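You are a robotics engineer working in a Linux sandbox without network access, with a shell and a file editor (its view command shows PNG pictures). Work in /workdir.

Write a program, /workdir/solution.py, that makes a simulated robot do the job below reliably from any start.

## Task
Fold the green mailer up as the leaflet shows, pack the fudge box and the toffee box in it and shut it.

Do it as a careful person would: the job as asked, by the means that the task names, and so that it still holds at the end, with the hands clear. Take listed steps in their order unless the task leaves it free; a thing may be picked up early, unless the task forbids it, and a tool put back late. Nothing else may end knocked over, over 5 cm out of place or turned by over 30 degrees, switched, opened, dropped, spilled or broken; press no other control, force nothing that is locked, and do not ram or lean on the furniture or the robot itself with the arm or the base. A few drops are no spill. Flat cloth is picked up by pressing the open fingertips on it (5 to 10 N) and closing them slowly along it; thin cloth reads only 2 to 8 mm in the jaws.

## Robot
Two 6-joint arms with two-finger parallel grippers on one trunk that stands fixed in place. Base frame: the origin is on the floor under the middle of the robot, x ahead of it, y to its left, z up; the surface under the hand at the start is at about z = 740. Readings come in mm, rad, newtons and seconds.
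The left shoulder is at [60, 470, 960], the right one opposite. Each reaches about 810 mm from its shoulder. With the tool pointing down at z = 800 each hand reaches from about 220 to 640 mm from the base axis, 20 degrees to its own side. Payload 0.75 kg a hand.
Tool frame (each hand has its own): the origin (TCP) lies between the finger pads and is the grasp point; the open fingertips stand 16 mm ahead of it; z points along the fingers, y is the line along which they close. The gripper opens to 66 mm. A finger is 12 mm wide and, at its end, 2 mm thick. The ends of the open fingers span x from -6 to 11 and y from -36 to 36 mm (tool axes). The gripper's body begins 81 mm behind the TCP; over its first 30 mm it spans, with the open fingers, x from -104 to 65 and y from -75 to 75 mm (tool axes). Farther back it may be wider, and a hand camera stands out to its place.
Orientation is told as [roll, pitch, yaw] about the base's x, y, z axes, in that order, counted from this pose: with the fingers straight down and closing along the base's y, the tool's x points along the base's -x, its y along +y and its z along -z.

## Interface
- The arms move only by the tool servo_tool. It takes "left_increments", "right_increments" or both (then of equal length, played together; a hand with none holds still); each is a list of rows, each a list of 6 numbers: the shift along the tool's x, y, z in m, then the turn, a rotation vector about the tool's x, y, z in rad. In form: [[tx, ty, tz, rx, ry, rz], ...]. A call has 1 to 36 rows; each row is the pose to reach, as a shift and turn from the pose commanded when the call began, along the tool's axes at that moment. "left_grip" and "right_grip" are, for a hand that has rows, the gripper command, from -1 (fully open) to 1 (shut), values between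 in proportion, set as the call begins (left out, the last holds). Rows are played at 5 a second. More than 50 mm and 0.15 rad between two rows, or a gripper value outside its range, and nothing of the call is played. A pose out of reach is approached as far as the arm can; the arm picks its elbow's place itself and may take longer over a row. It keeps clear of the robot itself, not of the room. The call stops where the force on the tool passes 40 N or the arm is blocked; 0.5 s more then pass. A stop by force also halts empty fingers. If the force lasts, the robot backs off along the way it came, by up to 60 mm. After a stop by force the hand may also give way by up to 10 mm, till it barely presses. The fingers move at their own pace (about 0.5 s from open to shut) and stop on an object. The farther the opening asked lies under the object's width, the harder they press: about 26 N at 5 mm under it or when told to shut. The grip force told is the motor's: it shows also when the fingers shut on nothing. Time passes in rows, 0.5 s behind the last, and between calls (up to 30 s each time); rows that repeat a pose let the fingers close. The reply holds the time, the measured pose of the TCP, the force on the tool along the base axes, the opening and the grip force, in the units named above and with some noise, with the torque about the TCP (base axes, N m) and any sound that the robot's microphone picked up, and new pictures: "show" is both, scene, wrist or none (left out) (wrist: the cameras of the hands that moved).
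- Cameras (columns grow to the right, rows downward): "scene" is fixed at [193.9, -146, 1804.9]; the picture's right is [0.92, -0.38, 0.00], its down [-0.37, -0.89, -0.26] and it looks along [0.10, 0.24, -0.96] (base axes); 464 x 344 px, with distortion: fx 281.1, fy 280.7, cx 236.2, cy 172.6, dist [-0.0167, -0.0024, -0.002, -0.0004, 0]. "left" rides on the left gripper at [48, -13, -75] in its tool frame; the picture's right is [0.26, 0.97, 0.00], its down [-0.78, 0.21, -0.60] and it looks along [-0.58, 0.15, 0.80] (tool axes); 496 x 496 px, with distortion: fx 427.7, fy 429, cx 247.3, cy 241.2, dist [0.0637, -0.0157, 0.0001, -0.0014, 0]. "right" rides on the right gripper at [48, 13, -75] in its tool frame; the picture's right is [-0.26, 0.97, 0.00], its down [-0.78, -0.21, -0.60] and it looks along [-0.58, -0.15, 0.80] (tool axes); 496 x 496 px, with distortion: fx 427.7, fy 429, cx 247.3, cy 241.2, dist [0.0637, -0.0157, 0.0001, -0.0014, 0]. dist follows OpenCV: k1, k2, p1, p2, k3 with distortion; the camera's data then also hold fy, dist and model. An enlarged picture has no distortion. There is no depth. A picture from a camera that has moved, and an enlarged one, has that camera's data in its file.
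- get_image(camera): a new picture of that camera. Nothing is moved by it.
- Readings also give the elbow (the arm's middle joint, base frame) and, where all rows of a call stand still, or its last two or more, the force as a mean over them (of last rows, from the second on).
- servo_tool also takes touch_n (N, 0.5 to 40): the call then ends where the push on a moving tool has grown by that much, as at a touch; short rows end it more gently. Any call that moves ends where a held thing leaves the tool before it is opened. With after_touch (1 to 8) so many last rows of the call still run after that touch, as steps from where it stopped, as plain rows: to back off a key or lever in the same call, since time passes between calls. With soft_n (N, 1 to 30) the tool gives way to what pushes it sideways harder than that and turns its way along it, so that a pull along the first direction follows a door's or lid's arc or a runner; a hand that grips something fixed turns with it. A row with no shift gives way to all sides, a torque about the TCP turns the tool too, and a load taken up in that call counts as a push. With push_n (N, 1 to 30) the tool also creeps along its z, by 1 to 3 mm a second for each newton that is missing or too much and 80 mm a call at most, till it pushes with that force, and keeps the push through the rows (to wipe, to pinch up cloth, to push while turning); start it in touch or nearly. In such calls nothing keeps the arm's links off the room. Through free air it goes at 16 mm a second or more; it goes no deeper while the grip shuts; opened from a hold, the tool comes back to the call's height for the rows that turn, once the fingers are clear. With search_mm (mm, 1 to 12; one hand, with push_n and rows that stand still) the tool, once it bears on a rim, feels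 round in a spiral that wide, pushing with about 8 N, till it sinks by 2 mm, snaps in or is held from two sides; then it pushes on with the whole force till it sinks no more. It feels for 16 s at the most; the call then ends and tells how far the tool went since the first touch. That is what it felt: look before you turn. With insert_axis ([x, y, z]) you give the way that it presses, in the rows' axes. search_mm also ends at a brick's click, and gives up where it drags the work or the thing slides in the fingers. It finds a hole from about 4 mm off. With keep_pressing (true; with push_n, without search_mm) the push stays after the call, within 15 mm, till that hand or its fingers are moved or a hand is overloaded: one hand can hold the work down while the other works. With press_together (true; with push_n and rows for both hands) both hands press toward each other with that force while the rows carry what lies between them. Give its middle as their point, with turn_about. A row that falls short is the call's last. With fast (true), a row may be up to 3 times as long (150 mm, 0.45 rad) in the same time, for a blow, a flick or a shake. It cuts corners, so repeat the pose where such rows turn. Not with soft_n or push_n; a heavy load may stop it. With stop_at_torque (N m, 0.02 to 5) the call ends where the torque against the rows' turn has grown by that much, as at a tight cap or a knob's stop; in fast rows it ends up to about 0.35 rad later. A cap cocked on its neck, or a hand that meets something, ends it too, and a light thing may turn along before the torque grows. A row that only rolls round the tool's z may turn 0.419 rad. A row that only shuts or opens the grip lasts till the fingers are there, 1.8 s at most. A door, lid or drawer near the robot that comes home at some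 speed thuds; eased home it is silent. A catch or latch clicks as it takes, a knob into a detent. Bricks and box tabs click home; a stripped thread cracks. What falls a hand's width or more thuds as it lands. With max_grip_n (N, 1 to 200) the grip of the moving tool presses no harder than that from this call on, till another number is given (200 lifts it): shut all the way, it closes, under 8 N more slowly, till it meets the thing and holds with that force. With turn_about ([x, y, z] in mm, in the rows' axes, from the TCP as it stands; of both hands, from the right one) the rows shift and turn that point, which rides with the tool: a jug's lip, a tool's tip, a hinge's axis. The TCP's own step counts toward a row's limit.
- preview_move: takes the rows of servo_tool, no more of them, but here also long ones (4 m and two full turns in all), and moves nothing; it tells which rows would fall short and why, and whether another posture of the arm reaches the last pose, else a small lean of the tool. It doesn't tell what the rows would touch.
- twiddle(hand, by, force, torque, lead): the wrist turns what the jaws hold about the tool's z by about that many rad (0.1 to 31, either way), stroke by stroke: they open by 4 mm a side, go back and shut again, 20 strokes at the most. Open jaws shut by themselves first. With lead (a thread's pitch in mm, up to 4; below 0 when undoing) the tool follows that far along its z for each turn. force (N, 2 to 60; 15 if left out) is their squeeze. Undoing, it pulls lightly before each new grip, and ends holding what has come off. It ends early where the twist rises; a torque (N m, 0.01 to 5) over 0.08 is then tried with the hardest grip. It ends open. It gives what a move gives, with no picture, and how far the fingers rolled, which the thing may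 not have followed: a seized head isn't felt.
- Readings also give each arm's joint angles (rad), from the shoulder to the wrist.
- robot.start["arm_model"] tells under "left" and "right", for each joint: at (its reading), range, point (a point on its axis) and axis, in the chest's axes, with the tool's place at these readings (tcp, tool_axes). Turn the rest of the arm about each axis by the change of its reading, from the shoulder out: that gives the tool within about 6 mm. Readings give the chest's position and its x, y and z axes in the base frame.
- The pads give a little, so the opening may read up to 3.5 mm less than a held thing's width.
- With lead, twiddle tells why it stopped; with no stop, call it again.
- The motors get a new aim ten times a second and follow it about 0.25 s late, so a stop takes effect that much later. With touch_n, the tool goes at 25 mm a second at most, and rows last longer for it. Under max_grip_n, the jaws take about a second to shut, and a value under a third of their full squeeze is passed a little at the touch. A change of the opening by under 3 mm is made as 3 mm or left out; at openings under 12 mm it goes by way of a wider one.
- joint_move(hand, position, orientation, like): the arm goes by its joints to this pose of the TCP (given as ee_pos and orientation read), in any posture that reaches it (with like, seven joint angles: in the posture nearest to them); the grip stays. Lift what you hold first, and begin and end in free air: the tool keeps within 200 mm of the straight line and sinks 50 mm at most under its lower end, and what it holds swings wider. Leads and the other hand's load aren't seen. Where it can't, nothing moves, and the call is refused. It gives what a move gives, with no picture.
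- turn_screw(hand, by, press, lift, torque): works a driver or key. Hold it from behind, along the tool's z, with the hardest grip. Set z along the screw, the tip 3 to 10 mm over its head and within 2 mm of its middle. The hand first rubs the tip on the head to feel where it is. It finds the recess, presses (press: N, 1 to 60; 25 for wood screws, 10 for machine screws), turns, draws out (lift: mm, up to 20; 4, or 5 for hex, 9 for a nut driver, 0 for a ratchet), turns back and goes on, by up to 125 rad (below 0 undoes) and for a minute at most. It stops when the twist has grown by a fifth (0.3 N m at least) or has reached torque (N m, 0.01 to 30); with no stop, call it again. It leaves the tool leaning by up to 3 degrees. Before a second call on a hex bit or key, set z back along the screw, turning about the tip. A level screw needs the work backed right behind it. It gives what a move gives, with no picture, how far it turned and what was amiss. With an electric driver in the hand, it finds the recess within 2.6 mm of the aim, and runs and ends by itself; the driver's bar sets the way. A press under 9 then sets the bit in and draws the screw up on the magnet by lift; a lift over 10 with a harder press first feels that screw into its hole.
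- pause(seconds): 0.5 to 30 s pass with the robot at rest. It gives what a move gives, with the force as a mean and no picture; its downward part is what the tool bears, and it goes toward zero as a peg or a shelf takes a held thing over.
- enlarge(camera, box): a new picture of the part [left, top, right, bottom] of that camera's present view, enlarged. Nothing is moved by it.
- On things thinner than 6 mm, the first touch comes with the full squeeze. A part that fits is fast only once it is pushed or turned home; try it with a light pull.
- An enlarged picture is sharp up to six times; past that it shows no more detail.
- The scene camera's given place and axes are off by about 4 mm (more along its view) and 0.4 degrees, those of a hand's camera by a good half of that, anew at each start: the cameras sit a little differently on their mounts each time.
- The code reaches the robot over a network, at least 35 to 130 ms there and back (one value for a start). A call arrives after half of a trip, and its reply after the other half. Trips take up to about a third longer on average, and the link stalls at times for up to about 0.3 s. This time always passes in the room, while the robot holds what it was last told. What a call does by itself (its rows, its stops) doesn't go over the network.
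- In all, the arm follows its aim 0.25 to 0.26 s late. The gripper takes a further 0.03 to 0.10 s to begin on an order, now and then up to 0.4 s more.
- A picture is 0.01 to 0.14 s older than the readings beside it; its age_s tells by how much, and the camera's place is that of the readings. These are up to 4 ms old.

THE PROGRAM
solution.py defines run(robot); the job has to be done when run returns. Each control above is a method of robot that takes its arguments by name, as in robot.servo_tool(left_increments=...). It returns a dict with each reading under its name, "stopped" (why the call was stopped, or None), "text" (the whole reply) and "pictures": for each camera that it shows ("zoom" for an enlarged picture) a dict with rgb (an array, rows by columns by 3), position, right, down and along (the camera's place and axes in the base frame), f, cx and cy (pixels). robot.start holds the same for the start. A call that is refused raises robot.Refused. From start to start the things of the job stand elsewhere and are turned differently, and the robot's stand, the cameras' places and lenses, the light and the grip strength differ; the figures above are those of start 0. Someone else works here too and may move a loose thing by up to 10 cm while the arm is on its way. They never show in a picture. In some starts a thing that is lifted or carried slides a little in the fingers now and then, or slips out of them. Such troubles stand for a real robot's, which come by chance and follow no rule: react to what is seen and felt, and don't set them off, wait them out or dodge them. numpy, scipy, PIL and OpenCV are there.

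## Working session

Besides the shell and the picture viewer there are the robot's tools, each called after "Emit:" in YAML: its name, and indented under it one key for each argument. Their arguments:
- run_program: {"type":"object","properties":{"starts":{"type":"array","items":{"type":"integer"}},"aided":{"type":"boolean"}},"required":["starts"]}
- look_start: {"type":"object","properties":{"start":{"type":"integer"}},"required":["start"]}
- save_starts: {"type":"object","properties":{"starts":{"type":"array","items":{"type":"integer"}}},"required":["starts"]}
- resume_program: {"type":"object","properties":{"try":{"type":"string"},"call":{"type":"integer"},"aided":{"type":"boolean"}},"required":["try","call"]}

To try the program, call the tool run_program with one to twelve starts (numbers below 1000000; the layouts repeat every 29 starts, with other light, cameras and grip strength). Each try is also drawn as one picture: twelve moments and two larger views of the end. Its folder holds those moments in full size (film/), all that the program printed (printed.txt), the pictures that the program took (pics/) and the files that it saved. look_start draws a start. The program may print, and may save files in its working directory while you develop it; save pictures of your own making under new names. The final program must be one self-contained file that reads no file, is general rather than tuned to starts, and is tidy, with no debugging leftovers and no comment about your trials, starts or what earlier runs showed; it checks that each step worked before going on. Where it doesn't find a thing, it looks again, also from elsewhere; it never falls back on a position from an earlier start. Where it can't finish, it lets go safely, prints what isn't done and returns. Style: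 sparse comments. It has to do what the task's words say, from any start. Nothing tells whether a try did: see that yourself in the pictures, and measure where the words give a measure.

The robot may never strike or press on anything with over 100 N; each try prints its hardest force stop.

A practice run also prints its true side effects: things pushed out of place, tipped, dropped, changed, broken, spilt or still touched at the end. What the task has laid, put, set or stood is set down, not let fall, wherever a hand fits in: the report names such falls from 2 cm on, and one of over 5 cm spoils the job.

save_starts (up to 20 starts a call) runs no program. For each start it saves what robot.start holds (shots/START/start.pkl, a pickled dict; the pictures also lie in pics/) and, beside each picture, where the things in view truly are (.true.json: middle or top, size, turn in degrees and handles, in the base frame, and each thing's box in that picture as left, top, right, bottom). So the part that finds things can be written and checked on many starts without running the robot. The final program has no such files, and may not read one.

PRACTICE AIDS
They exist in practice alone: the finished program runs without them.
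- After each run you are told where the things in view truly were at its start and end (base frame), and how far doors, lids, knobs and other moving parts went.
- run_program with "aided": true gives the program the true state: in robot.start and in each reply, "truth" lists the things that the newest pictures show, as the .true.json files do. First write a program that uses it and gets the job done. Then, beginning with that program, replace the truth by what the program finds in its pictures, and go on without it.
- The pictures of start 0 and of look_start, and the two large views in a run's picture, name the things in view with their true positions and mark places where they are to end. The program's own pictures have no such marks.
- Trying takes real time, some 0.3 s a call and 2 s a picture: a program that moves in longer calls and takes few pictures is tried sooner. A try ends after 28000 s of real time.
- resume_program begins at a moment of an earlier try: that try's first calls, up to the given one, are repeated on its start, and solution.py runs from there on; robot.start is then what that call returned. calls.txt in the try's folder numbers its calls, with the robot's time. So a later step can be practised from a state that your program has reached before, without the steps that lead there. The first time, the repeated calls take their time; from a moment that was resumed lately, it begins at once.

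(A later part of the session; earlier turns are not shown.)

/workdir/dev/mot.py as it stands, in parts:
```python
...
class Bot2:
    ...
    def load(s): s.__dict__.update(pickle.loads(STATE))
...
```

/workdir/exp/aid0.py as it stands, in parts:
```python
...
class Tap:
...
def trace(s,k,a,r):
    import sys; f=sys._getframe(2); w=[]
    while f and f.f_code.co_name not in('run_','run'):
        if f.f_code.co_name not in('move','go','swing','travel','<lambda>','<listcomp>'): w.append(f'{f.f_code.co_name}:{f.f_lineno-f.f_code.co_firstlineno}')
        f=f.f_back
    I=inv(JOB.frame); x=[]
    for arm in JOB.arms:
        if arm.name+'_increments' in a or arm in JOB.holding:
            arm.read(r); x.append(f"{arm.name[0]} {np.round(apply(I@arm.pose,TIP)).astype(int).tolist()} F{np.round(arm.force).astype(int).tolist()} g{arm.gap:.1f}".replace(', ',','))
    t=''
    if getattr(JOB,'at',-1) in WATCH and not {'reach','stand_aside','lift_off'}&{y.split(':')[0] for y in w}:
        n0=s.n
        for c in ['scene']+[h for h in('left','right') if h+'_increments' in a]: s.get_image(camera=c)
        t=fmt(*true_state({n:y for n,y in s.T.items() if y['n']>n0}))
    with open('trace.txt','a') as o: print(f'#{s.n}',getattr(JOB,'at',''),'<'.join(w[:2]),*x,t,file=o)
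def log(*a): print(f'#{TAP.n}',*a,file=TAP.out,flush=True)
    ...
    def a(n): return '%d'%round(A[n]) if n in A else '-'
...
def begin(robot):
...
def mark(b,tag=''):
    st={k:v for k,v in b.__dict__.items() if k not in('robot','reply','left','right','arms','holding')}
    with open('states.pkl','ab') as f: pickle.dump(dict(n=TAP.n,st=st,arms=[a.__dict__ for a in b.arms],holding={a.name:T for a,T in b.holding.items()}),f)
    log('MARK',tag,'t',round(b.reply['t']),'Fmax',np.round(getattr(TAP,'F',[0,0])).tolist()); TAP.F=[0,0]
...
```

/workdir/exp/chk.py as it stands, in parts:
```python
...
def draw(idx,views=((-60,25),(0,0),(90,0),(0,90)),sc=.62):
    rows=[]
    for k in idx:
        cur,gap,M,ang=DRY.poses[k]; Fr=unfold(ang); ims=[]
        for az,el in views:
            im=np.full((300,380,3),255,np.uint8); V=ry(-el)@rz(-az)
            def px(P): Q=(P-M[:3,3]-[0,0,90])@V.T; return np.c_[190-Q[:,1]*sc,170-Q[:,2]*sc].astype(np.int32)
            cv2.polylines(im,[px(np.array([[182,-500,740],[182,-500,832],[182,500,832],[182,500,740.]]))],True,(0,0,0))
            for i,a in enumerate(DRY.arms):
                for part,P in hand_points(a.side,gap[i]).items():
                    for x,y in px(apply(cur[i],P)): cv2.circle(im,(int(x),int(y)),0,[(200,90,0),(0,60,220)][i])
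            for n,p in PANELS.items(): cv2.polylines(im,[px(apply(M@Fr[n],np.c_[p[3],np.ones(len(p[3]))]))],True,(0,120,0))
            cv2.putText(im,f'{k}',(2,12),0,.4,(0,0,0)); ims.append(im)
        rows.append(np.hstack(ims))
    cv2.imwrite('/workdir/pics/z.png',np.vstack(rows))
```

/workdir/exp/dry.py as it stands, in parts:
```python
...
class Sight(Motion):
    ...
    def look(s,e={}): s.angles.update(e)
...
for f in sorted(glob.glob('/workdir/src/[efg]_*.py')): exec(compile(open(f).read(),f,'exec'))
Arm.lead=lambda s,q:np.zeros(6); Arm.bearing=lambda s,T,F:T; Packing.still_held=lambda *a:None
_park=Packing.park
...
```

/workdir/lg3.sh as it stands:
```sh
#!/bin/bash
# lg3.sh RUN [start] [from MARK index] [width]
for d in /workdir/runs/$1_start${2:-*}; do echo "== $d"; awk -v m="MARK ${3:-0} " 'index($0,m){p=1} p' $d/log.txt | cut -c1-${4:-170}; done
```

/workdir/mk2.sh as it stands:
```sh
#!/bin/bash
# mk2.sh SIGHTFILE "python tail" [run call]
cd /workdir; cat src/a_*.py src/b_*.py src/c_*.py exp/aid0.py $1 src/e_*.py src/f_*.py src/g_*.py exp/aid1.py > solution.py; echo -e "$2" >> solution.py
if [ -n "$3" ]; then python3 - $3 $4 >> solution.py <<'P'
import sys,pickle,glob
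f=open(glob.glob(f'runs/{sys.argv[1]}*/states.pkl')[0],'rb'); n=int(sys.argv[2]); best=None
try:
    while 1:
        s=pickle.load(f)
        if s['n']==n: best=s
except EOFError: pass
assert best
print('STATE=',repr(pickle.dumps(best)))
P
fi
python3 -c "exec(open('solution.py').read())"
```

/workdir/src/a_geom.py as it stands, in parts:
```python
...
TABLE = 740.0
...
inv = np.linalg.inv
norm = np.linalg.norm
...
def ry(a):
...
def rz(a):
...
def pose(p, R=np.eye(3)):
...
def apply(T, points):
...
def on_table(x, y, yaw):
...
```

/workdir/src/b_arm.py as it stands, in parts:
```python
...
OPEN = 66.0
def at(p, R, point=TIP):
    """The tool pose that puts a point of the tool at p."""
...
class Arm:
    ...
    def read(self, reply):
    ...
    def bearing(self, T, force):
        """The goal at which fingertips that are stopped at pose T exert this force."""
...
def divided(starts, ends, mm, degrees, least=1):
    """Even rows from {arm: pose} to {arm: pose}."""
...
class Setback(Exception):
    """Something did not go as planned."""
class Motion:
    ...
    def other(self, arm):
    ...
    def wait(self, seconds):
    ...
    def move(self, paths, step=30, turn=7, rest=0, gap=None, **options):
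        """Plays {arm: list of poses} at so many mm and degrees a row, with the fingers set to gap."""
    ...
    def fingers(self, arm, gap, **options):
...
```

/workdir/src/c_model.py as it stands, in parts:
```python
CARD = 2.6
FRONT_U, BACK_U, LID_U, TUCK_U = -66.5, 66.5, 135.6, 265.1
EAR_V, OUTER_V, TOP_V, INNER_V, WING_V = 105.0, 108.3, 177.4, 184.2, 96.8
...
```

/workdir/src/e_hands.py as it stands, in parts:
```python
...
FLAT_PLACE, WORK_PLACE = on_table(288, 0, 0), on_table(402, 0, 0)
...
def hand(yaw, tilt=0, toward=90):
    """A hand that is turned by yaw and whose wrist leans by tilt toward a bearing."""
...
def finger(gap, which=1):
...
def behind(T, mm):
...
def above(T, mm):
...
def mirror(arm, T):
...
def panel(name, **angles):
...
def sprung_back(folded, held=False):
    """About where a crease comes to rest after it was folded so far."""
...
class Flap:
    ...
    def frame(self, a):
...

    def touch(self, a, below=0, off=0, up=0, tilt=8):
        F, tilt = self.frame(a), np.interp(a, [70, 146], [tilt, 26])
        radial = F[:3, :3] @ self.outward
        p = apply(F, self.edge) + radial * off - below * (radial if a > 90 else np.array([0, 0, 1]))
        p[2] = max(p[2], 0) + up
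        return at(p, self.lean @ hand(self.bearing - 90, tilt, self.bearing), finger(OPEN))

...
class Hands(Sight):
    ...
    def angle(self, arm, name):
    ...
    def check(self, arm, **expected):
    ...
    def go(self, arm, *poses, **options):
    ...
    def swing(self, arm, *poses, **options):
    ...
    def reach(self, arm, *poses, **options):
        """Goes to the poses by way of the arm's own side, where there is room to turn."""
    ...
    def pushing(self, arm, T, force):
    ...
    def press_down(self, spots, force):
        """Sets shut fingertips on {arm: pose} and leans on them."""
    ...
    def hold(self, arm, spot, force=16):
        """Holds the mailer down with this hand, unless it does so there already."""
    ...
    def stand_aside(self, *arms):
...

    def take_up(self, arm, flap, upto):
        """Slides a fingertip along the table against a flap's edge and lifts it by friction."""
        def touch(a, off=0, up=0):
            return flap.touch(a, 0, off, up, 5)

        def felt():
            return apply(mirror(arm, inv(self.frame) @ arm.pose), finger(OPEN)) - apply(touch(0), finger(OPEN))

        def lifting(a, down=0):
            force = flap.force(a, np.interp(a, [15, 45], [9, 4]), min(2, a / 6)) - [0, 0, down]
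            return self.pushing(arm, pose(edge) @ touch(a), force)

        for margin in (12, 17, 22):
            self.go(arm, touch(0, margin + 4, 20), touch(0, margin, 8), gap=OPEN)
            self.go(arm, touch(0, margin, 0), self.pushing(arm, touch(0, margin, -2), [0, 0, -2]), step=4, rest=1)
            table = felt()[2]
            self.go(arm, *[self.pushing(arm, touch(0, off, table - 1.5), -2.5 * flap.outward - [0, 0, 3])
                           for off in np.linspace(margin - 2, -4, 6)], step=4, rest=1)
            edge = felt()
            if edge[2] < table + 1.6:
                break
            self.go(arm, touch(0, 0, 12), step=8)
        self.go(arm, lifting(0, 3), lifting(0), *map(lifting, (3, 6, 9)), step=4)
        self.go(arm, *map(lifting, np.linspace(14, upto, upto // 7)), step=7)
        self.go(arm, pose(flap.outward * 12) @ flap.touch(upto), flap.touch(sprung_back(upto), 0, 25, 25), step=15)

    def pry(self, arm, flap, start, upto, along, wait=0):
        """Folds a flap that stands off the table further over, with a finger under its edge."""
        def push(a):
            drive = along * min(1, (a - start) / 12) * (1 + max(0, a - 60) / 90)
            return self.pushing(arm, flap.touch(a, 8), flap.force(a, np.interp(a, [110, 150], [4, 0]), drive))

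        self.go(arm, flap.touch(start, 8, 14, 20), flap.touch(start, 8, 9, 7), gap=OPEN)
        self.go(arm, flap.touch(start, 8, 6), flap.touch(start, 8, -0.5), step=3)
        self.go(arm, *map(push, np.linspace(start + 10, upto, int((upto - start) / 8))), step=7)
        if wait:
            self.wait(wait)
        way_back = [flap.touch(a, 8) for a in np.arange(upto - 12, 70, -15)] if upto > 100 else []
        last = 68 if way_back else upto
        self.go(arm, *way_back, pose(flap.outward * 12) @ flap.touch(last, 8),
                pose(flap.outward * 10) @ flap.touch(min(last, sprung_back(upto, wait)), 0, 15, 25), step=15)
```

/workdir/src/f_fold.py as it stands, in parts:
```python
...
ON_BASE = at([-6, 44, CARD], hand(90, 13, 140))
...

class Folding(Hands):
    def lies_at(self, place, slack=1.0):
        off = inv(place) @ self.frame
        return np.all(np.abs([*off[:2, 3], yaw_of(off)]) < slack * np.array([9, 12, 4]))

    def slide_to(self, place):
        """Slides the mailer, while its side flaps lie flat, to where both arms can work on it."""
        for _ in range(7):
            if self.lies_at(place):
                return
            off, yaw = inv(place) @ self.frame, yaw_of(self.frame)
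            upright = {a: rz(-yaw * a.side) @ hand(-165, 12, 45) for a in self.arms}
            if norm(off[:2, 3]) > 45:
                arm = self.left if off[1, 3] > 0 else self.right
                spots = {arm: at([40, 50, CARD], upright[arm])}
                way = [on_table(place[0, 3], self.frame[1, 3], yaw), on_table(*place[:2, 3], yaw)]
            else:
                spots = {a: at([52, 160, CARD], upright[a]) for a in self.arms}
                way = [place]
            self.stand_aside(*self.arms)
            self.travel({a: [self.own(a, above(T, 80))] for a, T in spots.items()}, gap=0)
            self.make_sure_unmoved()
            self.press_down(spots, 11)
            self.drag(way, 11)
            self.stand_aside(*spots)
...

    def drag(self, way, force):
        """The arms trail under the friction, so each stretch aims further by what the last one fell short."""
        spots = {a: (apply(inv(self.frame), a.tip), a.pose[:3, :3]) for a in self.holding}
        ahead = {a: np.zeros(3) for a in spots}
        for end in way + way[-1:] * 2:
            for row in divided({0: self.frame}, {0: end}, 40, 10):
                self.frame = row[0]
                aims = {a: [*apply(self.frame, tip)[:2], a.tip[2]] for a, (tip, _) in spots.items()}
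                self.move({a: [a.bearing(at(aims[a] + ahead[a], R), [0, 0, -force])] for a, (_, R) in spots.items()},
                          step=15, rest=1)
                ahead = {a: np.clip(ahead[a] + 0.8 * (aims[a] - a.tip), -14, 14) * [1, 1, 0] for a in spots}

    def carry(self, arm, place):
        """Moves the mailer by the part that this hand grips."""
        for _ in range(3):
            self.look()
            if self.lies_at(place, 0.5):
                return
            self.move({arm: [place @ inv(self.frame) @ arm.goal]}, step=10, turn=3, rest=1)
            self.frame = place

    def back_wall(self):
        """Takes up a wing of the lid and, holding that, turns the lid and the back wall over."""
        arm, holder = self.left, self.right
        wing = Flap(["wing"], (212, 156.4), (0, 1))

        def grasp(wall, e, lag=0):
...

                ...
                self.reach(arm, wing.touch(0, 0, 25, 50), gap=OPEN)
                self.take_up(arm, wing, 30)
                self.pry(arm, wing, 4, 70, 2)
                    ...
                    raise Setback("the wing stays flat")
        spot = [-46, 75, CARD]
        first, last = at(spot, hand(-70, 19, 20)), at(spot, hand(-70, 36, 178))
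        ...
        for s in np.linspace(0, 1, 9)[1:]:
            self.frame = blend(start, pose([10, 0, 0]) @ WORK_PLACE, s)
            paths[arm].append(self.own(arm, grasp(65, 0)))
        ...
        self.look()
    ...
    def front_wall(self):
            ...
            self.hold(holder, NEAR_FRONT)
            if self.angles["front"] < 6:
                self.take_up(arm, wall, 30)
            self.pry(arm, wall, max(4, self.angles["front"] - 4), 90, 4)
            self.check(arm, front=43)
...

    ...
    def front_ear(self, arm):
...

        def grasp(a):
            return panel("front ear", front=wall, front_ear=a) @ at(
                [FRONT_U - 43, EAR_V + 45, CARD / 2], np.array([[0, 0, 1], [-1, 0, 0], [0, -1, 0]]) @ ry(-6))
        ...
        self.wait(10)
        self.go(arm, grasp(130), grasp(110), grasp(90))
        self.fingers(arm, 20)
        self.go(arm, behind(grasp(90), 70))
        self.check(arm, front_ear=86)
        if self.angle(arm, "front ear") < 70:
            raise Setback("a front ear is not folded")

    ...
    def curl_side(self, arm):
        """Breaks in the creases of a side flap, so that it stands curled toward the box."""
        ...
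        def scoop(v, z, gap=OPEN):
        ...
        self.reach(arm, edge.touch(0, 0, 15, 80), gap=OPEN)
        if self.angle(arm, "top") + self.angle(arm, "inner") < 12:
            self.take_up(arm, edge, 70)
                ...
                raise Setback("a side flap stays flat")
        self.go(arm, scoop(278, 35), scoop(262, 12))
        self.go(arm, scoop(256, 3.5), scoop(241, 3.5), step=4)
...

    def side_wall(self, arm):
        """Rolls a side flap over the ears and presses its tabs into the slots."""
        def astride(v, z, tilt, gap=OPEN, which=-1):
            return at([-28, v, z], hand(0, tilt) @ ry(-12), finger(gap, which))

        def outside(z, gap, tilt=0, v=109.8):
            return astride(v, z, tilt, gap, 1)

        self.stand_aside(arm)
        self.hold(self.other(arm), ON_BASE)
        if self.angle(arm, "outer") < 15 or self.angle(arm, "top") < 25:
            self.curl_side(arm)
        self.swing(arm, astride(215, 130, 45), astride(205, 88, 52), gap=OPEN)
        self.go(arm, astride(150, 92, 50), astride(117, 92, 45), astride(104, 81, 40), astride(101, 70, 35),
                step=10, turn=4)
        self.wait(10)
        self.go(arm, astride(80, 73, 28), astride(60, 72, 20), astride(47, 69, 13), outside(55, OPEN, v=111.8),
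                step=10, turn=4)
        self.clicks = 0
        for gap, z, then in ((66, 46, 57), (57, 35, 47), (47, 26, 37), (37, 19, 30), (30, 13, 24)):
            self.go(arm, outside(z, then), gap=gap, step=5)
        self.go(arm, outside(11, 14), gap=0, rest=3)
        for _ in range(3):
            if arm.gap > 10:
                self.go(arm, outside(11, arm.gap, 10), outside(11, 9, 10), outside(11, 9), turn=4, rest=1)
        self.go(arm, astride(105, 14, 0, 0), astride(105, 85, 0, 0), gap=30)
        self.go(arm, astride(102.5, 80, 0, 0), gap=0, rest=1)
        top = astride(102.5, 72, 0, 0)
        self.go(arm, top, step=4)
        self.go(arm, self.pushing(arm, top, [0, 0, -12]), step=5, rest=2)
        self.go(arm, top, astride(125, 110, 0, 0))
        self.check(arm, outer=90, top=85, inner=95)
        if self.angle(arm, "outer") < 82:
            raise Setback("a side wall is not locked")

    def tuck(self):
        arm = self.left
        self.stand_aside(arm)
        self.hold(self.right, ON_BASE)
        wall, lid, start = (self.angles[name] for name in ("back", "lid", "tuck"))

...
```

```bash
cd /workdir && for s in 0 18; do echo start $s; grep -E "drag|press_down.*slide" runs/068_start$s/trace.txt | sed -E 's/play:[0-9]+<//; s/ g0.0//g' | cut -c1-120 | head -42; done; grep -h "^#.*    (" runs/068_start2/log.txt | head -8 | cut -c1-30
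```

```text
start 0
#43 0 drag:8 l [45,53,4] F[10,-5,1] 
#44 0 drag:8 l [43,58,4] F[-5,12,20] 
#45 0 drag:8 l [43,54,4] F[-6,13,20] 
#46 0 drag:8 l [43,53,4] F[-4,14,22] 
#47 0 drag:8 l [43,51,4] F[-5,15,21] 
#48 0 drag:8 l [43,52,4] F[-5,14,18] 
#49 0 drag:8 l [42,52,4] F[6,3,25] 
#50 0 drag:8 l [42,52,4] F[8,3,23] 
#65 0 drag:8 l [56,167,4] F[-10,14,23] r [53,-158,5] F[8,7,0] 
#66 0 drag:8 l [56,166,4] F[-12,20,28] r [53,-159,4] F[4,2,12] 
#67 0 drag:8 l [57,165,4] F[-11,24,27] r [53,-160,4] F[-7,-9,12] 
#82 0 drag:8 l [60,166,4] F[3,-2,21] r [54,-157,4] F[10,5,0] 
#83 0 drag:8 l [60,166,3] F[5,3,25] r [54,-157,4] F[6,0,14] 
#84 0 drag:8 l [60,166,3] F[4,7,29] r [53,-157,4] F[11,5,11] 
#99 0 drag:8 l [58,164,4] F[7,-4,19] r [55,-158,5] F[9,6,1] 
#100 0 drag:8 l [58,164,4] F[9,-2,19] r [55,-158,5] F[2,-2,10] 
#101 0 drag:8 l [58,163,4] F[11,0,16] r [54,-158,5] F[4,0,11] 
start 18
#46 0 drag:8 r [45,-52,-5] F[9,4,4] 
#47 0 drag:8 r [42,-55,-4] F[8,2,7] 
#48 0 drag:8 r [43,-59,-4] F[-5,-13,20] 
#49 0 drag:8 r [43,-52,-5] F[-4,-13,20] 
#50 0 drag:8 r [42,-56,-5] F[-4,-13,19] 
#51 0 drag:8 r [43,-54,-6] F[-6,-17,31] 
#52 0 drag:8 r [42,-53,-6] F[-3,-13,19] 
#53 0 drag:8 r [42,-53,-6] F[6,-2,22] 
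#54 0 drag:8 r [42,-53,-5] F[8,-2,22] 
#70 0 drag:8 l [54,156,5] F[11,-10,1] r [52,-171,-6] F[-11,-6,19] 
#71 0 drag:8 l [57,160,5] F[10,-6,2] r [52,-166,-7] F[-14,-7,20] 
#72 0 drag:8 l [52,157,5] F[10,-6,1] r [49,-169,-8] F[-23,-15,28] 
#73 0 drag:8 l [82,142,8] F[-7,5,1] r [30,-178,-8] F[6,5,4] 
#119 0 drag:8 l [59,159,5] F[10,-7,4] r [41,-164,0] F[-12,-5,20] 
#120 0 drag:8 l [59,160,5] F[10,-6,4] r [49,-163,1] F[-13,-7,18] 
#121 0 drag:8 l [59,160,5] F[10,-3,19] r [50,-163,0] F[-14,-8,19] 
#122 0 drag:8 l [59,160,5] F[9,-1,19] r [53,-163,0] F[-15,-10,21] 
#4    (235,51,6.9) F- B0 l0 t0
#13    (235,51,6.9) F- B0 l0 t
#50    (235,51,6.9) F- B0 l0 t
#55    (235,51,6.9) F0 B0 l0 t
#70    (281,7,2.1) F- B0 l- t-
#73    (281,7,2.1) F- B0 l- t-
#82    (281,7,2.1) F- B0 l0 t0
#86    (281,7,2.1) F- B0 l0 t0
```

```bash
cd /workdir && for s in 0 2 15; do echo start $s; grep -E " 1 .*(take_up|pry)" runs/068_start$s/trace.txt | sed -E 's/play:[0-9]+<//; s/ g66.[0-9]//g' | cut -c1-60 | head -10; done; grep -E " 1 .*(carry|tip_forward|tipped)" runs/068_start0/trace.txt | cut -c1-120; ./lg3.sh 068 15 1 | head -16 | cut -c1-110;  ./lg3.sh 068 2 1 | head -16 | cut -c1-110; head -c 700 runs/068_start0/calls.txt
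```

```text
start 0
#129 1 take_up:13 l [213,136,8] F[-10,7,2] g65.8 r [203,-58,
#130 1 take_up:14 l [213,136,1] F[2,-2,13] g65.8 r [203,-58,
#131 1 take_up:16 l [216,127,0] F[-12,16,12] r [203,-58,4] F
#132 1 take_up:22 l [216,123,6] F[1,7,-6] r [203,-58,5] F[2,
#133 1 take_up:23 l [210,110,29] F[0,1,-5] g65.8 r [203,-58,
#134 1 take_up:24 l [212,149,44] F[13,-8,-2] g65.8 r [203,-5
#135 1 pry:6 l [211,136,10] F[-10,7,2] g65.8 r [203,-58,5] F
#136 1 pry:7 l [215,129,3] F[-11,10,5] r [203,-58,5] F[4,1,1
#137 1 pry:8 l [215,91,55] F[-15,18,10] r [203,-59,4] F[4,-1
#138 1 pry:13 l [212,139,68] F[13,-9,-2] g65.8 r [203,-59,5]
start 2
#91 1 take_up:13 l [214,135,13] F[-9,7,3] g65.5 r [205,-58,3
#92 1 take_up:14 l [212,136,1] F[-6,5,7] g65.5 r [205,-58,3]
#93 1 take_up:16 l [214,124,1] F[-14,13,9] g65.9 r [205,-58,
#94 1 take_up:22 l [214,119,11] F[1,8,-7] g65.9 r [205,-59,3
#95 1 take_up:23 l [210,106,34] F[-1,1,-5] g65.5 r [205,-59,
#96 1 take_up:24 l [213,146,46] F[11,-8,-3] g65.5 r [205,-59
#97 1 pry:6 l [213,133,13] F[-8,6,3] g65.5 r [205,-59,3] F[8
#98 1 pry:7 l [213,125,5] F[-10,8,1] g65.5 r [205,-59,3] F[7
#99 1 pry:8 l [209,82,51] F[-11,10,0] g65.5 r [205,-59,3] F[
#100 1 pry:13 l [213,136,72] F[12,-8,-2] g65.5 r [205,-59,3]
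start 15
#98 1 take_up:13 l [211,134,11] F[-8,7,2] g65.7 r [207,-59,6
#99 1 take_up:14 l [211,134,1] F[6,-3,10] g65.7 r [207,-60,6
#100 1 take_up:16 l [212,126,1] F[-15,18,11] r [207,-60,6] F
#101 1 take_up:22 l [213,123,13] F[6,6,-5] r [207,-62,6] F[2
#102 1 take_up:23 l [206,108,35] F[-1,1,-5] g65.7 r [207,-61
#103 1 take_up:24 l [211,144,48] F[11,-7,-2] g65.7 r [207,-6
#104 1 pry:6 l [213,130,13] F[-3,1,2] g65.7 r [207,-61,6] F[
#105 1 pry:7 l [210,124,5] F[-11,9,2] r [207,-62,6] F[3,2,22
#106 1 pry:8 l [209,84,51] F[-10,11,2] r [207,-62,6] F[2,2,2
#107 1 pry:13 l [212,136,72] F[11,-7,-3] g65.7 r [207,-62,6]
#183 1 play:9<tipped:1 l [7,129,181] F[-6,4,3] g2.0 r [-75,-40,3] F[1,3,17] g0.0 
#186 1 play:9<tipped:1 l [63,127,149] F[-9,3,5] g2.0 
#191 1 play:9<carry:6 l [98,131,148] F[-9,3,4] g2.0 
#195 1 play:9<carry:6 l [95,127,148] F[-10,3,3] g2.0 
== /workdir/runs/068_start15
#89 MARK 1 the back wall t 110 Fmax [21.0, 25.0]
#93    (294,-1,3.9) F- B0 l0 t0 |e-,0 s0,0,0 w0 |e-,0 s0,0,- w0
#110    (295,-1,3.5) F- B0 l0 t0 |e-,0 s0,0,0 w34 |e-,0 s0,0,- w0
#116    (295,-1,3.4) F0 B0 l0 t0 |e-,0 s0,-,- w34 |e0,0 s0,0,0 w-
#129    (294,0,4.4) F1 B58 l6 t0 |e-,0 s0,-,- w0 |e0,0 s0,0,0 w-
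#133    (397,4,-1.4) F1 B57 l7 t0 |e-,0 s0,-,- w1 |e0,0 s0,0,0 w-
#142    (393,7,-2.9) F- B95 l1 t0 |e-,-12 s0,0,0 w1 |e0,- s0,0,0 w-
#146    (394,7,-3.1) F1 B95 l1 t0 |e-,-12 s0,0,0 w1 |e0,- s0,-,- w0
#157    (384,10,-3.5) F- B88 l0 t0 |e-,-12 s1,0,0 w0 |e-,-12 s-,0,0 w0
#161    (391,6,-5.7) F- B88 l0 t0 |e-,-12 s1,0,0 w5 |e-,-12 s-,0,0 w0
#165    (396,6,-3.4) F- B87 l0 t0 |e-,-12 s0,0,0 w9 |e-,- s0,0,0 w0
#171    (399,2,-1.6) F- B- l0 t- |e-,-12 s0,0,0 w10 |e0,-12 s0,0,0 w0
#171 MARK 2 the front wall t 233 Fmax [25.0, 24.0]
#176    (399,2,-1.6) F16 B86 l0 t0 |e0,- s0,-,- w- |e0,-12 s0,0,0 w0
#186    (400,3,-1.8) F44 B86 l0 t- |e0,- s0,-,- w10 |e0,-12 s0,0,0 w0
== /workdir/runs/068_start2
#82 MARK 1 the back wall t 98 Fmax [22.0, 14.0]
#86    (281,7,2.1) F- B0 l0 t0 |e-,0 s0,0,0 w0 |e-,0 s0,0,0 w0
#103    (281,7,2.1) F- B0 l0 t0 |e-,0 s0,0,0 w8 |e-,0 s0,0,- w0
#103 SETBACK the back wall | the wing stays flat [([212.6, 136.4, 72.0], [12.0, -8.0, -2.0], 65.5), ([205.0, -
#106    (281,7,2.1) F- B0 l0 t0 |e-,0 s0,0,0 w8 |e-,0 s0,0,- w0
#120    (281,7,2.1) F- B0 l- t- |e0,0 s0,0,0 w8 |e0,0 s0,0,0 w0
#124    (281,7,2.1) F- B0 l0 t0 |e-,0 s0,0,0 w8 |e-,0 s0,0,- w0
#141    (281,8,1.5) F- B0 l0 t0 |e-,0 s0,0,0 w29 |e-,0 s0,0,- w0
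#147    (281,8,1.6) F0 B0 l0 t0 |e-,0 s0,0,- w29 |e0,0 s0,0,0 w-
#158    (279,8,2.3) F2 B56 l9 t0 |e-,0 s0,-,- w2 |e0,0 s0,0,0 w-
#162    (403,-0,0.3) F1 B56 l8 t0 |e-,0 s0,-,- w2 |e0,0 s0,0,0 w-
#171    (392,1,-2.9) F- B- l2 t0 |e-,-13 s1,0,0 w4 |e0,- s0,0,0 w0
#175    (393,2,-2.9) F1 B94 l2 t0 |e-,-13 s1,0,0 w4 |e0,- s0,-,- w0
#186    (382,2,-2.6) F- B88 l0 t0 |e-,-13 s1,0,0 w0 |e-,- s1,0,0 w0
#190    (391,7,-5.6) F- B87 l1 t0 |e-,-13 s0,0,0 w6 |e-,-13 s-,0,0 w0
1 0.1 s get_image
2 0.1 s enlarge
3 0.2 s get_image
4 0.3 s get_image
5 2.7 s servo_tool
6 4.9 s servo_tool
7 8.2 s servo_tool
8 10.8 s servo_tool
9 13.7 s servo_tool
10 16.1 s servo_tool
11 16.3 s enlarge
12 16.3 s get_image
13 16.4 s get_image
14 20.2 s get_image
15 20.3 s enlarge
16 20.4 s get_image
17 20.4 s enlarge
18 23.8 s servo_tool
19 23.9 s get_image
20 24.0 s enlarge
21 24.8 s servo_tool
22 25.9 s servo_tool
23 27.7 s servo_tool
24 28.7 s servo_tool
25 31.2 s servo_tool
26 32.2 s servo_tool
27 34.6 s servo_tool
28 36.0 s servo_tool
29 36.0 s get_image
30 36.1 s enlarge
31 41.9 s servo_tool
32 42.0 s enlarge
33 42.0 s get_image
34 42.1 s get_image
35 43.1 s servo_tool
36 45.7 s ser
```

```bash
cd /workdir && cat > exp/sub.py <<'P'
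def sub(f,a,b):
    f='/workdir/'+f; s=open(f).read(); assert s.count(a)==1,(f,a,s.count(a)); open(f,'w').write(s.replace(a,b))
def between(f,a,b,new):
    f='/workdir/'+f; s=open(f).read(); i=s.index(a); j=s.index(b,i+1) if b else len(s); open(f,'w').write(s[:i]+new+s[j:])
P
python3 - <<'P'
exec(open('/workdir/exp/sub.py').read())
between('src/e_hands.py','    def take_up(self','    def pry(self','''    def take_up(self, arm, flap, least):
        """Bends a flap that lies on the table until it stands by so many degrees."""
        def standing():
            return sum(self.angle(arm, name) for name in flap.creases)

        for attempt in range(5):
            if standing() < least:
                self.lift_edge(arm, flap, max(0, standing()), 12 + 2 * attempt)
                self.check(arm, **{name: 18 / len(flap.creases) for name in flap.creases})
        if standing() < least:
            raise Setback(f"the {flap.creases[-1]} flap stays flat")

    def lift_edge(self, arm, flap, start, margin, upto=70):
        """Slides a fingertip along the table until the flap's edge stops it, and lifts that by friction."""
        def touch(off=0, up=0):
            return flap.touch(start, 99, off, up, 5)

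        def felt():
            return apply(mirror(arm, inv(self.frame) @ arm.pose), finger(OPEN)) - apply(touch(), finger(OPEN))

        def lifting(a):
            force = flap.force(a, np.interp(a, [20, 50], [9, 4]), min(2, (a - start) / 6))
            return self.pushing(arm, pose(edge) @ flap.touch(a, flap.height(start), 0, 0, 5), force)

        self.go(arm, touch(margin + 4, 20 + flap.height(start)), touch(margin, 8), gap=OPEN)
        self.go(arm, touch(margin), self.pushing(arm, touch(margin, -2), [0, 0, -2]), step=4, rest=1)
        table = felt()[2]
        self.go(arm, *[self.pushing(arm, touch(off, table - 1), -2.5 * flap.outward - [0, 0, 3])
                       for off in np.linspace(margin - 2, -3, 6)], step=4, rest=1)
        edge = felt()
        for _ in range(3):
            self.go(arm, self.pushing(arm, pose(edge) @ touch(0, -0.5), -8 * flap.outward - [0, 0, 2]), rest=1)
            last, edge = edge, felt()
            if (last - edge) @ flap.outward < 1.2:
                break
        self.go(arm, *map(lifting, start + np.arange(0, 10, 3)), step=4)
        self.go(arm, *map(lifting, np.linspace(start + 14, upto, 9)), step=7)
        self.go(arm, pose(flap.outward * 12) @ flap.touch(upto), flap.touch(sprung_back(upto), 0, 25, 25), step=15)

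''')
sub('src/e_hands.py','''    def touch(self, a, below=0''','''    def height(self, a):
        return apply(self.frame(a), self.edge)[2]

    def touch(self, a, below=0''')
between('src/f_fold.py','    def drag(self','    def back_wall(self','''    def drag(self, way, force):
        spots = {a: (apply(inv(self.frame), a.tip), a.pose[:3, :3]) for a in self.holding}

        def stretch(arm):
            tip, R = spots[arm]
            ahead = (apply(self.frame, tip) - arm.tip) * [1, 1, 0]
            pull = force * (0.55 * ahead / max(norm(ahead), 4) - [0, 0, 1])
            return [arm.bearing(at(arm.tip + s * ahead, R), pull) for s in (0.1, 1)]

        for end in way + way[-1:] * 2:
            for row in divided({0: self.frame}, {0: end}, 40, 10):
                self.frame = row[0]
                self.move({a: stretch(a) for a in spots}, step=12, rest=1)

    def carry(self, arm, place):
        """Moves the mailer by the part that this hand grips."""
        for _ in range(3):
            self.look()
            if self.lies_at(place, 0.6):
                return
            there = place @ inv(self.frame) @ arm.goal
            self.move({arm: [above(arm.goal, 9), above(there, 9), there]}, step=8, turn=3, rest=1)
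            self.frame = place

''')
sub('src/f_fold.py','np.array([9, 12, 4])','np.array([12, 14, 4.5])')
sub('src/f_fold.py','''self.press_down(spots, 11)
            self.drag(way, 11)''','''self.press_down(spots, 12)
            self.drag(way, 12)''')
between('src/f_fold.py','''                self.take_up(arm, wing, 30)''','        spot = [-46','''                self.take_up(arm, wing, 20)
''')
sub('src/f_fold.py','pose([10, 0, 0]) @ WORK_PLACE, s)','WORK_PLACE @ on_table(28, 0, 2) @ pose([0, 0, -TABLE]), s)')
sub('src/f_fold.py','WORK_PLACE @ on_table(28, 0, 2) @ pose([0, 0, -TABLE])','WORK_PLACE @ pose([28, 0, 0], rz(2))')
sub('src/f_fold.py','''            if self.angles["front"] < 6:
                self.take_up(arm, wall, 30)
''','''            self.take_up(arm, wall, 10)
''')
between('src/f_fold.py','''        if self.angle(arm, "top") + self.angle(arm, "inner") < 12''','        self.go(arm, scoop(278','''        self.take_up(arm, edge, 9)
''')
sub('src/f_fold.py','''        def grasp(a):
            return panel("front ear", front=wall, front_ear=a) @ at(''','''        def grasp(a, wall=wall):
            return panel("front ear", front=wall, front_ear=a) @ at(''')
sub('src/f_fold.py','''        self.go(arm, grasp(130), grasp(110), grasp(90))
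        self.fingers(arm, 20)
        self.go(arm, behind(grasp(90), 70))
        self.check(arm, front_ear=86)''','''        self.go(arm, grasp(130), grasp(110), grasp(90))
        self.go(arm, grasp(90, 93), self.pushing(arm, grasp(90, 93), [2, 0, -5]), step=5, rest=2)
        self.go(arm, grasp(90, 91), step=5)
        self.fingers(arm, 20)
        self.go(arm, behind(grasp(90, 91), 70))
        self.check(arm, front_ear=86, front=87)''')
between('src/f_fold.py','    def side_wall(self','    def tuck(self','''    def side_wall(self, arm):
        """Rolls a side flap over the ears and presses its tabs into the slots."""
        self.stand_aside(arm)
        self.hold(self.other(arm), ON_BASE)
        if self.angle(arm, "outer") < 15 or self.angle(arm, "top") < 25:
            self.curl_side(arm)
        if self.angle(arm, "outer") < 75:
            self.swing(arm, astride(215, 130, 45), astride(205, 88, 52), gap=OPEN)
            self.go(arm, astride(150, 92, 50), astride(117, 92, 45), astride(104, 81, 40), astride(101, 71, 35),
                    step=10, turn=4)
            self.wait(10)
            self.go(arm, astride(99, 82, 33), astride(76, 82, 26), astride(50, 80, 18), astride(46, 67, 11),
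                    step=10, turn=4)
        else:
            self.reach(arm, outside(130, OPEN, v=115), gap=OPEN)
        self.go(arm, outside(55, OPEN, v=111.8), step=10, turn=4)
        self.lock_side(arm)
        self.check(arm, outer=90, top=82, inner=98)
        if self.tabs_home[arm] < 2 or self.angle(arm, "outer") < 82:
            raise Setback("a side wall is not locked")

    def lock_side(self, arm):
        """Pinches the inner wall against the outer one and rocks the hand until both tabs have clicked."""
        def count():
            self.tabs_home[arm] += self.clicks
            self.clicks = 0
            return self.tabs_home[arm]

        self.clicks = 0
        for gap, z, then in ((66, 46, 57), (57, 35, 47), (47, 26, 37), (37, 19, 30), (30, 13, 24)):
            self.go(arm, outside(z, then), gap=gap, step=5)
        self.go(arm, outside(11, 14), gap=0, rest=3)
        for rock in (10, 12, 15, 15):
            if count() < 2:
                tilt = rock if arm.gap > 10 else -rock
                self.go(arm, outside(11, arm.gap, tilt), outside(11, 9, tilt), outside(11, 9), turn=4, rest=1)
        self.go(arm, astride(105, 14, 0, 0), astride(105, 85, 0, 0), gap=30)
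        self.go(arm, astride(102.5, 80, 0, 0), gap=0, rest=1)
        top = astride(102.5, 72, 0, 0)
        self.go(arm, top, step=4)
        self.go(arm, self.pushing(arm, top, [0, 0, -12]), step=5, rest=2)
        self.go(arm, top, astride(125, 110, 0, 0))
        count()

''')
sub('src/f_fold.py','''class Folding(Hands):
''','''def astride(v, z, tilt, gap=OPEN, which=-1):
    """A hand across the left side wall, placed by its inner fingertip."""
    return at([-28, v, z], hand(0, tilt) @ ry(-12), finger(gap, which))


def outside(z, gap, tilt=0, v=109.8):
    return astride(v, z, tilt, gap, 1)


class Folding(Hands):
    def __init__(self, robot):
        super().__init__(robot)
        self.tabs_home = {arm: 0 for arm in self.arms}

''')
sub('exp/aid1.py',"'arms','holding')}","'arms','holding','tabs_home')}")
sub('exp/aid1.py',"not in('move','go'","not in('play','move','go'") if False else None
sub('exp/aid0.py',"not in('move','go'","not in('play','recover','move','go'")
P
cat > exp/y2.py <<'P'
def run_(robot):
    global WATCH
    b=begin(robot); b.at=8; WATCH=(8,); b.look()
    try: b.side_wall(b.right)
    except Setback as e: log('SETBACK',e)
    log(b.tabs_home.values())
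P
sed -i 's/^Arm.lead=lambda/Folding.take_up=lambda s,a,f,l:s.lift_edge(a,f,0,12) if sum(s.angle(a,n) for n in f.creases)<l else 0\n_ls=Folding.lock_side\ndef _l2(s,a): _ls(s,a); s.tabs_home[a]=2\nFolding.lock_side=_l2\nArm.lead=lambda/' exp/dry.py
python3 exp/dry.py 15 1 8 2>&1 | cut -c1-170 | grep -v "big~lid:[78]"
```

```text
== 1 the back wall 61 0
== 2 the front wall 162 273
front_wall:151  656 r.cam~lid:6 r.cam~Rwing:6
front_wall:151  659 r.cam~lid:5 r.cam~Rwing:6
front_wall:151  661 r.cam~lid:5 r.cam~Rwing:6
== 3 the left back ear 219 273
back_ear:163  747 r.cam~lid:5 r.cam~Rwing:6
back_ear:174  807 l.rail~lid:3 l.rail~Lwing:3 l.big~lid:9
== 4 the left front ear 257 275
front_ear:196  893 l.big~lid:0 l.big~tuck:1 l.big~Lwing:0
front_ear:197  894 l.big~lid:0 l.big~tuck:7 l.big~Lwing:0
front_ear:198  898 l.big~lid:0 l.big~tuck:7 l.big~Lwing:0
front_ear:199  901 l.big~lid:4 l.big~tuck:7 l.big~Lwing:4
== 5 the right back ear 287 275
== 6 the right front ear 330 281
== 7 setting the back wall upright 361 281
== 8 the right side wall 373 281
curl_side:268  1380 r.rail~hand:9
lock_side:311  1498 r.big~tuck:9
476.20000000000016 194Traceback (most recent call last):
  File "<stdin>", line 158, in <module>
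  File "<string>", line 2, in sub
AssertionError: ('/workdir/exp/aid1.py', "'arms','holding')}", 0)
```

```bash
cd /workdir && python3 - <<'P'
exec(open('/workdir/exp/sub.py').read())
import os
for f in('exp/aid0.py','exp/aid1.py'):
    s=open(f).read(); s=s.replace("'arms','holding')}","'arms','holding','tabs_home')}").replace("not in('move','go'","not in('play','recover','move','go'"); open(f,'w').write(s)
sub('src/f_fold.py','''        def grasp(a, wall=wall):
            return panel("front ear", front=wall, front_ear=a) @ at(
                [FRONT_U - 43, EAR_V + 45, CARD / 2], np.array([[0, 0, 1], [-1, 0, 0], [0, -1, 0]]) @ ry(-6))''','''        def grasp(a, wall=wall):
            ear = panel("front ear", front=wall, front_ear=a)
            R = panel("front ear", front=85, front_ear=a)[:3, :3] @ [[0, 0, 1], [-1, 0, 0], [0, -1, 0]] @ ry(-6)
            return at(apply(ear, [FRONT_U - 43, EAR_V + 45, CARD / 2]), R)''')
P
grep -c "tabs_home\|'recover'" exp/aid0.py exp/aid1.py; python3 exp/dry.py 15 4 6 2>&1 | cut -c1-170; ./mk2.sh exp/stub.py "$(cat exp/y2.py)" 068_start15 476
```

```text
exp/aid0.py:2
exp/aid1.py:0
== 4 the left front ear 257 0
== 5 the right back ear 287 0
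== 6 the right front ear 331 281
361.10000000000014 139
```

Emit:
resume_program:
  try: "068_start15"
  call: 476
  aided: true

```text
start 15: the program ran to its end; ended at 653 s after 47 calls; force stops 1, the hardest at 45 N; side effects: xmas box is still touched; picture: runs/069_start15/film.png
truly, at the start (base frame, mm): green mailer middle [296.0, -104.0, 741.0], turned -68.0 degrees; fudge box middle [388.0, 326.0, 751.0], turned -117.0 degrees; green mailer inside top [300.0, -102.0, 743.0], turned -68.0 degrees; toffee box middle [436.0, -494.0, 750.0], turned 154.0 degrees; green mailer left outer wall middle [244.0, 29.0, 741.0], turned to 0.0 degrees (shut 90.0, open 0.0); green mailer left back ear middle [340.0, 58.0, 741.0], turned to 0.0 degrees (shut 90.0, open 0.0); green mailer left wall top middle [230.0, 64.0, 741.0], turned to 0.0 degrees (shut 90.0, open 0.0); green mailer right inner wall middle [376.0, -307.0, 741.0], turned to 0.0 degrees (shut 90.0, open 0.0); green mailer left inner wall middle [216.0, 99.0, 741.0], turned to 0.0 degrees (shut 90.0, open 0.0); green mailer right wall top middle [363.0, -272.0, 741.0], turned to 0.0 degrees (shut 90.0, open 0.0); green mailer right outer wall middle [349.0, -237.0, 741.0], turned to 0.0 degrees (shut 90.0, open 0.0); green mailer back wall middle [391.0, -67.0, 741.0], turned to -0.0 degrees (shut 90.0, open 0.0); green mailer left front ear middle [154.0, -15.0, 741.0], turned to -0.0 degrees (shut 90.0, open 0.0); green mailer left lid wing middle [439.0, 85.0, 741.0], turned to 0.0 degrees (shut 90.0, open 0.0); green mailer right back ear middle [439.0, -193.0, 741.0], turned to 0.0 degrees (shut 90.0, open 0.0); green mailer right front ear middle [253.0, -266.0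, 741.0], turned to -0.0 degrees (shut 90.0, open 0.0)
truly, at the end (base frame, mm): green mailer middle [399.0, 15.0, 741.0], turned -92.0 degrees; fudge box middle [388.0, 445.0, 751.0], turned 0.0 degrees; green mailer inside top [403.0, 15.0, 743.0], turned -92.0 degrees; toffee box middle [436.0, -494.0, 750.0], turned 154.0 degrees; green mailer right wall top middle [396.0, -90.0, 811.0], turned to 79.7 degrees (shut 90.0, open 0.0); green mailer left front ear middle [364.0, 122.0, 776.0], turned to 88.1 degrees (shut 90.0, open 0.0); green mailer left back ear middle [439.0, 121.0, 776.0], turned to 84.9 degrees (shut 90.0, open 0.0); green mailer front wall middle [331.0, 17.0, 776.0], turned to 87.8 degrees (shut 90.0, open 0.0); green mailer back wall middle [467.0, 13.0, 776.0], turned to 87.8 degrees (shut 90.0, open 0.0); green mailer right outer wall middle [396.0, -94.0, 776.0], turned to 89.7 degrees (shut 90.0, open 0.0); green mailer right inner wall middle [396.0, -86.0, 778.0], turned to 99.7 degrees (shut 90.0, open 0.0); green mailer left outer wall middle [403.0, 158.0, 742.0], turned to 0.6 degrees (shut 90.0, open 0.0); green mailer right lid wing middle [467.0, -110.0, 876.0], turned to 0.1 degrees (shut 90.0, open 0.0); green mailer left wall top middle [404.0, 196.0, 742.0], turned to 0.3 degrees (shut 90.0, open 0.0); green mailer lid middle [470.0, 13.0, 875.0], turned to 0.3 degrees (shut 90.0, open 0.0); green mailer left lid wing middle [469.0, 136.0, 877.0], turned to 9.6 degrees (shut 90.0, open 0.0)
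truly, parts that move: green mailer left outer wall turns from 90 (shut) to 0 (open) degrees: 0 at the start, -0.3 to 2.4 on the way, 0.6 at the end; green mailer left back ear turns from 90 (shut) to 0 (open) degrees: 0 at the start, -26.9 to 143.5 on the way, 84.9 at the end; green mailer left wall top turns from 90 (shut) to 0 (open) degrees: 0 at the start, 0 to 0.3 on the way, 0.3 at the end; green mailer right inner wall turns from 90 (shut) to 0 (open) degrees: 0 at the start, 0 to 111.1 on the way, 99.7 at the end; green mailer left inner wall turns from 90 (shut) to 0 (open) degrees: 0 at the start, 0 to 0 on the way, -0 at the end; green mailer right wall top turns from 90 (shut) to 0 (open) degrees: 0 at the start, 0 to 94.7 on the way, 79.7 at the end; green mailer right outer wall turns from 90 (shut) to 0 (open) degrees: 0 at the start, 0 to 90 on the way, 89.7 at the end; green mailer back wall turns from 90 (shut) to 0 (open) degrees: -0 at the start, -0 to 114.8 on the way, 87.8 at the end
```

```bash
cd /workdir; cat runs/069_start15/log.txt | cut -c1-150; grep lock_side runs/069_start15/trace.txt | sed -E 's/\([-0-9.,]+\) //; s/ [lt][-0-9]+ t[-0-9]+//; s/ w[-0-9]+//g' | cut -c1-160
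```

```text
#479    (399,13,-1.3) F86 B87 l- t- |e88,85 s0,0,- w- |e90,90 s90,69,109 w0
#503 >> heard: click, click
#523    (399,15,-1.6) F88 B88 l0 t- |e88,85 s1,0,- w10 |e-,- s90,80,100 w0
#523 dict_values([0, 2])
#487 8 lock_side:9<side_wall:16 l [-5,43,1] F[3,-2,19] g0.0 r [-28,-82,47] F[0,1,3] g65.7 F86 B87 |e88,85 s0,0,- |e90,- s90,69,109
#490 8 lock_side:9<side_wall:16 l [-5,43,1] F[2,-2,19] g0.0 r [-28,-87,37] F[1,4,3] g56.8 F86 B87 |e88,85 s0,0,- |e90,- s90,69,109
#493 8 lock_side:9<side_wall:16 l [-5,43,1] F[2,-2,18] g0.0 r [-28,-91,27] F[1,3,3] g46.5 F86 B87 |e88,85 s0,0,- |e90,- s90,69,109
#496 8 lock_side:9<side_wall:16 l [-5,43,1] F[2,-4,20] g0.0 r [-28,-95,20] F[1,2,3] g36.6 F86 B87 |e88,85 s0,0,- |e90,- s90,69,109
#499 8 lock_side:9<side_wall:16 l [-5,43,1] F[1,-2,18] g0.0 r [-28,-98,14] F[1,2,3] g29.7 F86 B87 |e88,85 s0,0,- |e90,- s90,69,109
#502 8 lock_side:10<side_wall:16 l [-5,44,2] F[2,-2,19] g0.0 r [-27,-103,13] F[6,9,0] g8.2 F86 B87 |e88,85 s0,0,- |e90,- s90,69,111
#505 8 lock_side:14<side_wall:16 l [-5,44,2] F[2,-2,20] g0.0 r [-28,-103,13] F[9,13,-1] g8.2 F86 B87 |e88,85 s1,0,- |e90,- s90,79,101
#508 8 lock_side:15<side_wall:16 l [-5,44,1] F[2,-2,19] g0.0 r [-27,-105,87] F[-1,-1,-6] g30.4 F87 B87 |e88,85 s1,0,- |e90,- s90,79,100
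#511 8 lock_side:16<side_wall:16 l [-5,44,1] F[1,-2,19] g0.0 r [-27,-102,81] F[-5,-8,2] g0.0 F88 B88 |e88,85 s1,0,- |e90,- s90,79,100
#514 8 lock_side:18<side_wall:16 l [-5,44,1] F[0,-2,20] g0.0 r [-27,-102,76] F[0,-1,5] g0.0 F88 B88 |e88,85 s1,0,- |e90,- s90,79,100
#517 8 lock_side:19<side_wall:16 l [-5,44,1] F[2,-2,19] g0.0 r [-27,-103,75] F[4,4,17] g0.0 F88 B88 |e88,85 s1,0,- |e90,- s90,80,100
#520 8 lock_side:20<side_wall:16 l [-5,44,1] F[0,0,21] g0.0 r [-28,-124,111] F[6,9,-3] g0.0 F88 B88 |e88,85 s1,0,- |e90,- s90,80,100
```

```bash
cd /workdir && mkdir -p vis && cat > vis/data.py <<'P'
import pickle,glob,cv2,numpy as np
def looks(run):
    out=[]; f=open(f'/workdir/runs/{run}/looks.pkl','rb')
    try:
        while 1: out.append(pickle.load(f))
    except EOFError: pass
    return out
def pic(p): return dict({k:v for k,v in p.items() if k!='png'},rgb=cv2.imdecode(p['png'],1))
P
python3 - <<'P'
import sys; sys.path.insert(0,'/workdir/vis')
from data import *
for r in sorted(glob.glob('/workdir/runs/06[2-9]*/looks.pkl')):
    L=looks(r.split('/')[-2]); print(r.split('/')[-2],len(L),sum(l['kind']=='look' for l in L),sum(l['kind']=='box' for l in L))
L=looks('068_start0')
l=[l for l in L if l['kind']=='look'][3]
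for c,p in l['pics'].items(): print(c,{k:(np.round(v,2).tolist() if k not in('png','model') else 0) for k,v in p.items()},pic(p)['rgb'].shape)
S=[l for l in L if l['kind']=='look']; print([(l['n'],l['step'][4:9]) for l in S])
sel=[S[i] for i in (0,10,12,14,17,21,25,28,33,36,41,46,len(S)-3,len(S)-1)]
rows=[]
for l in sel:
    rows.append(np.hstack([cv2.resize(pic(l['pics'][c])['rgb'],(290 if c=='zoom' else 220,220),interpolation=cv2.INTER_AREA) for c in('zoom','left','right')])); cv2.putText(rows[-1],str(l['n']),(4,16),0,.6,(255,0,0),2)
im=np.hstack([np.vstack(rows[:7]),np.vstack(rows[7:])]); cv2.imwrite('/workdir/pics/z.png',im[...,::-1])
P
```

```text
062_start9 46 28 6
063_start0 3 1 0
063_start15 58 42 4
063_start18 2 1 0
063_start9 57 37 8
065_start15 10 10 0
066_start15 10 10 0
067_start0 49 31 6
067_start15 54 38 4
067_start18 48 30 6
067_start2 55 37 6
068_start0 79 57 10
068_start15 85 62 11
068_start18 47 23 6
068_start2 79 55 12
069_start15 2 2 0
zoom {'position': [193.9, -146.0, 1804.9], 'right': [0.92, -0.38, 0.0], 'down': [-0.37, -0.89, -0.26], 'along': [0.1, 0.24, -0.96], 'f': 676.5, 'cx': 210.5, 'cy': 206.4, 'age_s': 0.14, 'png': 0} (348, 464, 3)
left {'position': [391.2, 280.9, 901.2], 'right': [0.43, -0.9, 0.04], 'down': [-0.63, -0.26, 0.73], 'along': [-0.65, -0.34, -0.68], 'f': 427.7, 'cx': 247.3, 'cy': 241.2, 'fy': 429.0, 'dist': [0.06, -0.02, 0.0, -0.0, 0.0], 'model': 0, 'age_s': 0.14, 'png': 0} (496, 496, 3)
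right {'position': [350.4, -323.6, 959.7], 'right': [-0.99, 0.16, 0.05], 'down': [0.13, 0.62, 0.78], 'along': [0.09, 0.77, -0.63], 'f': 427.7, 'cx': 247.3, 'cy': 241.2, 'fy': 429.0, 'dist': [0.06, -0.02, 0.0, -0.0, 0.0], 'model': 0, 'age_s': 0.12, 'png': 0} (496, 496, 3)
[(4, 'ng ou'), (13, 'ng ou'), (34, 'ng ou'), (39, 'ng ou'), (56, 'ng ou'), (61, 'ng ou'), (73, 'ng ou'), (78, 'ng ou'), (90, 'ng ou'), (95, 'ng ou'), (107, 'ng ou'), (110, 'ng ou'), (119, 'ng ou'), (123, 'back '), (141, 'back '), (147, 'back '), (161, 'back '), (165, 'back '), (174, 'back '), (178, 'back '), (190, 'back '), (194, 'back '), (198, 'back '), (203, 'back '), (208, 'front'), (218, 'front'), (224, 'front'), (235, 'front'), (243, 'left '), (254, 'left '), (265, 'left '), (273, 'right'), (284, 'right'), (295, 'right'), (305, 'ing t'), (313, 'right'), (344, 'right'), (386, 'right'), (440, 'right'), (448, 'ing t'), (467, 'ing t'), (490, 'left '), (532, 'left '), (582, 'left '), (612, 'tuck '), (620, 'left '), (655, 'left '), (664, 'right'), (699, 'right'), (734, 'ing t'), (755, 'ing t'), (789, 'ing t'), (810, 'ing t'), (816, 'ting '), (845, 'ting '), (894, 'ting '), (901, 'ting ')]
```

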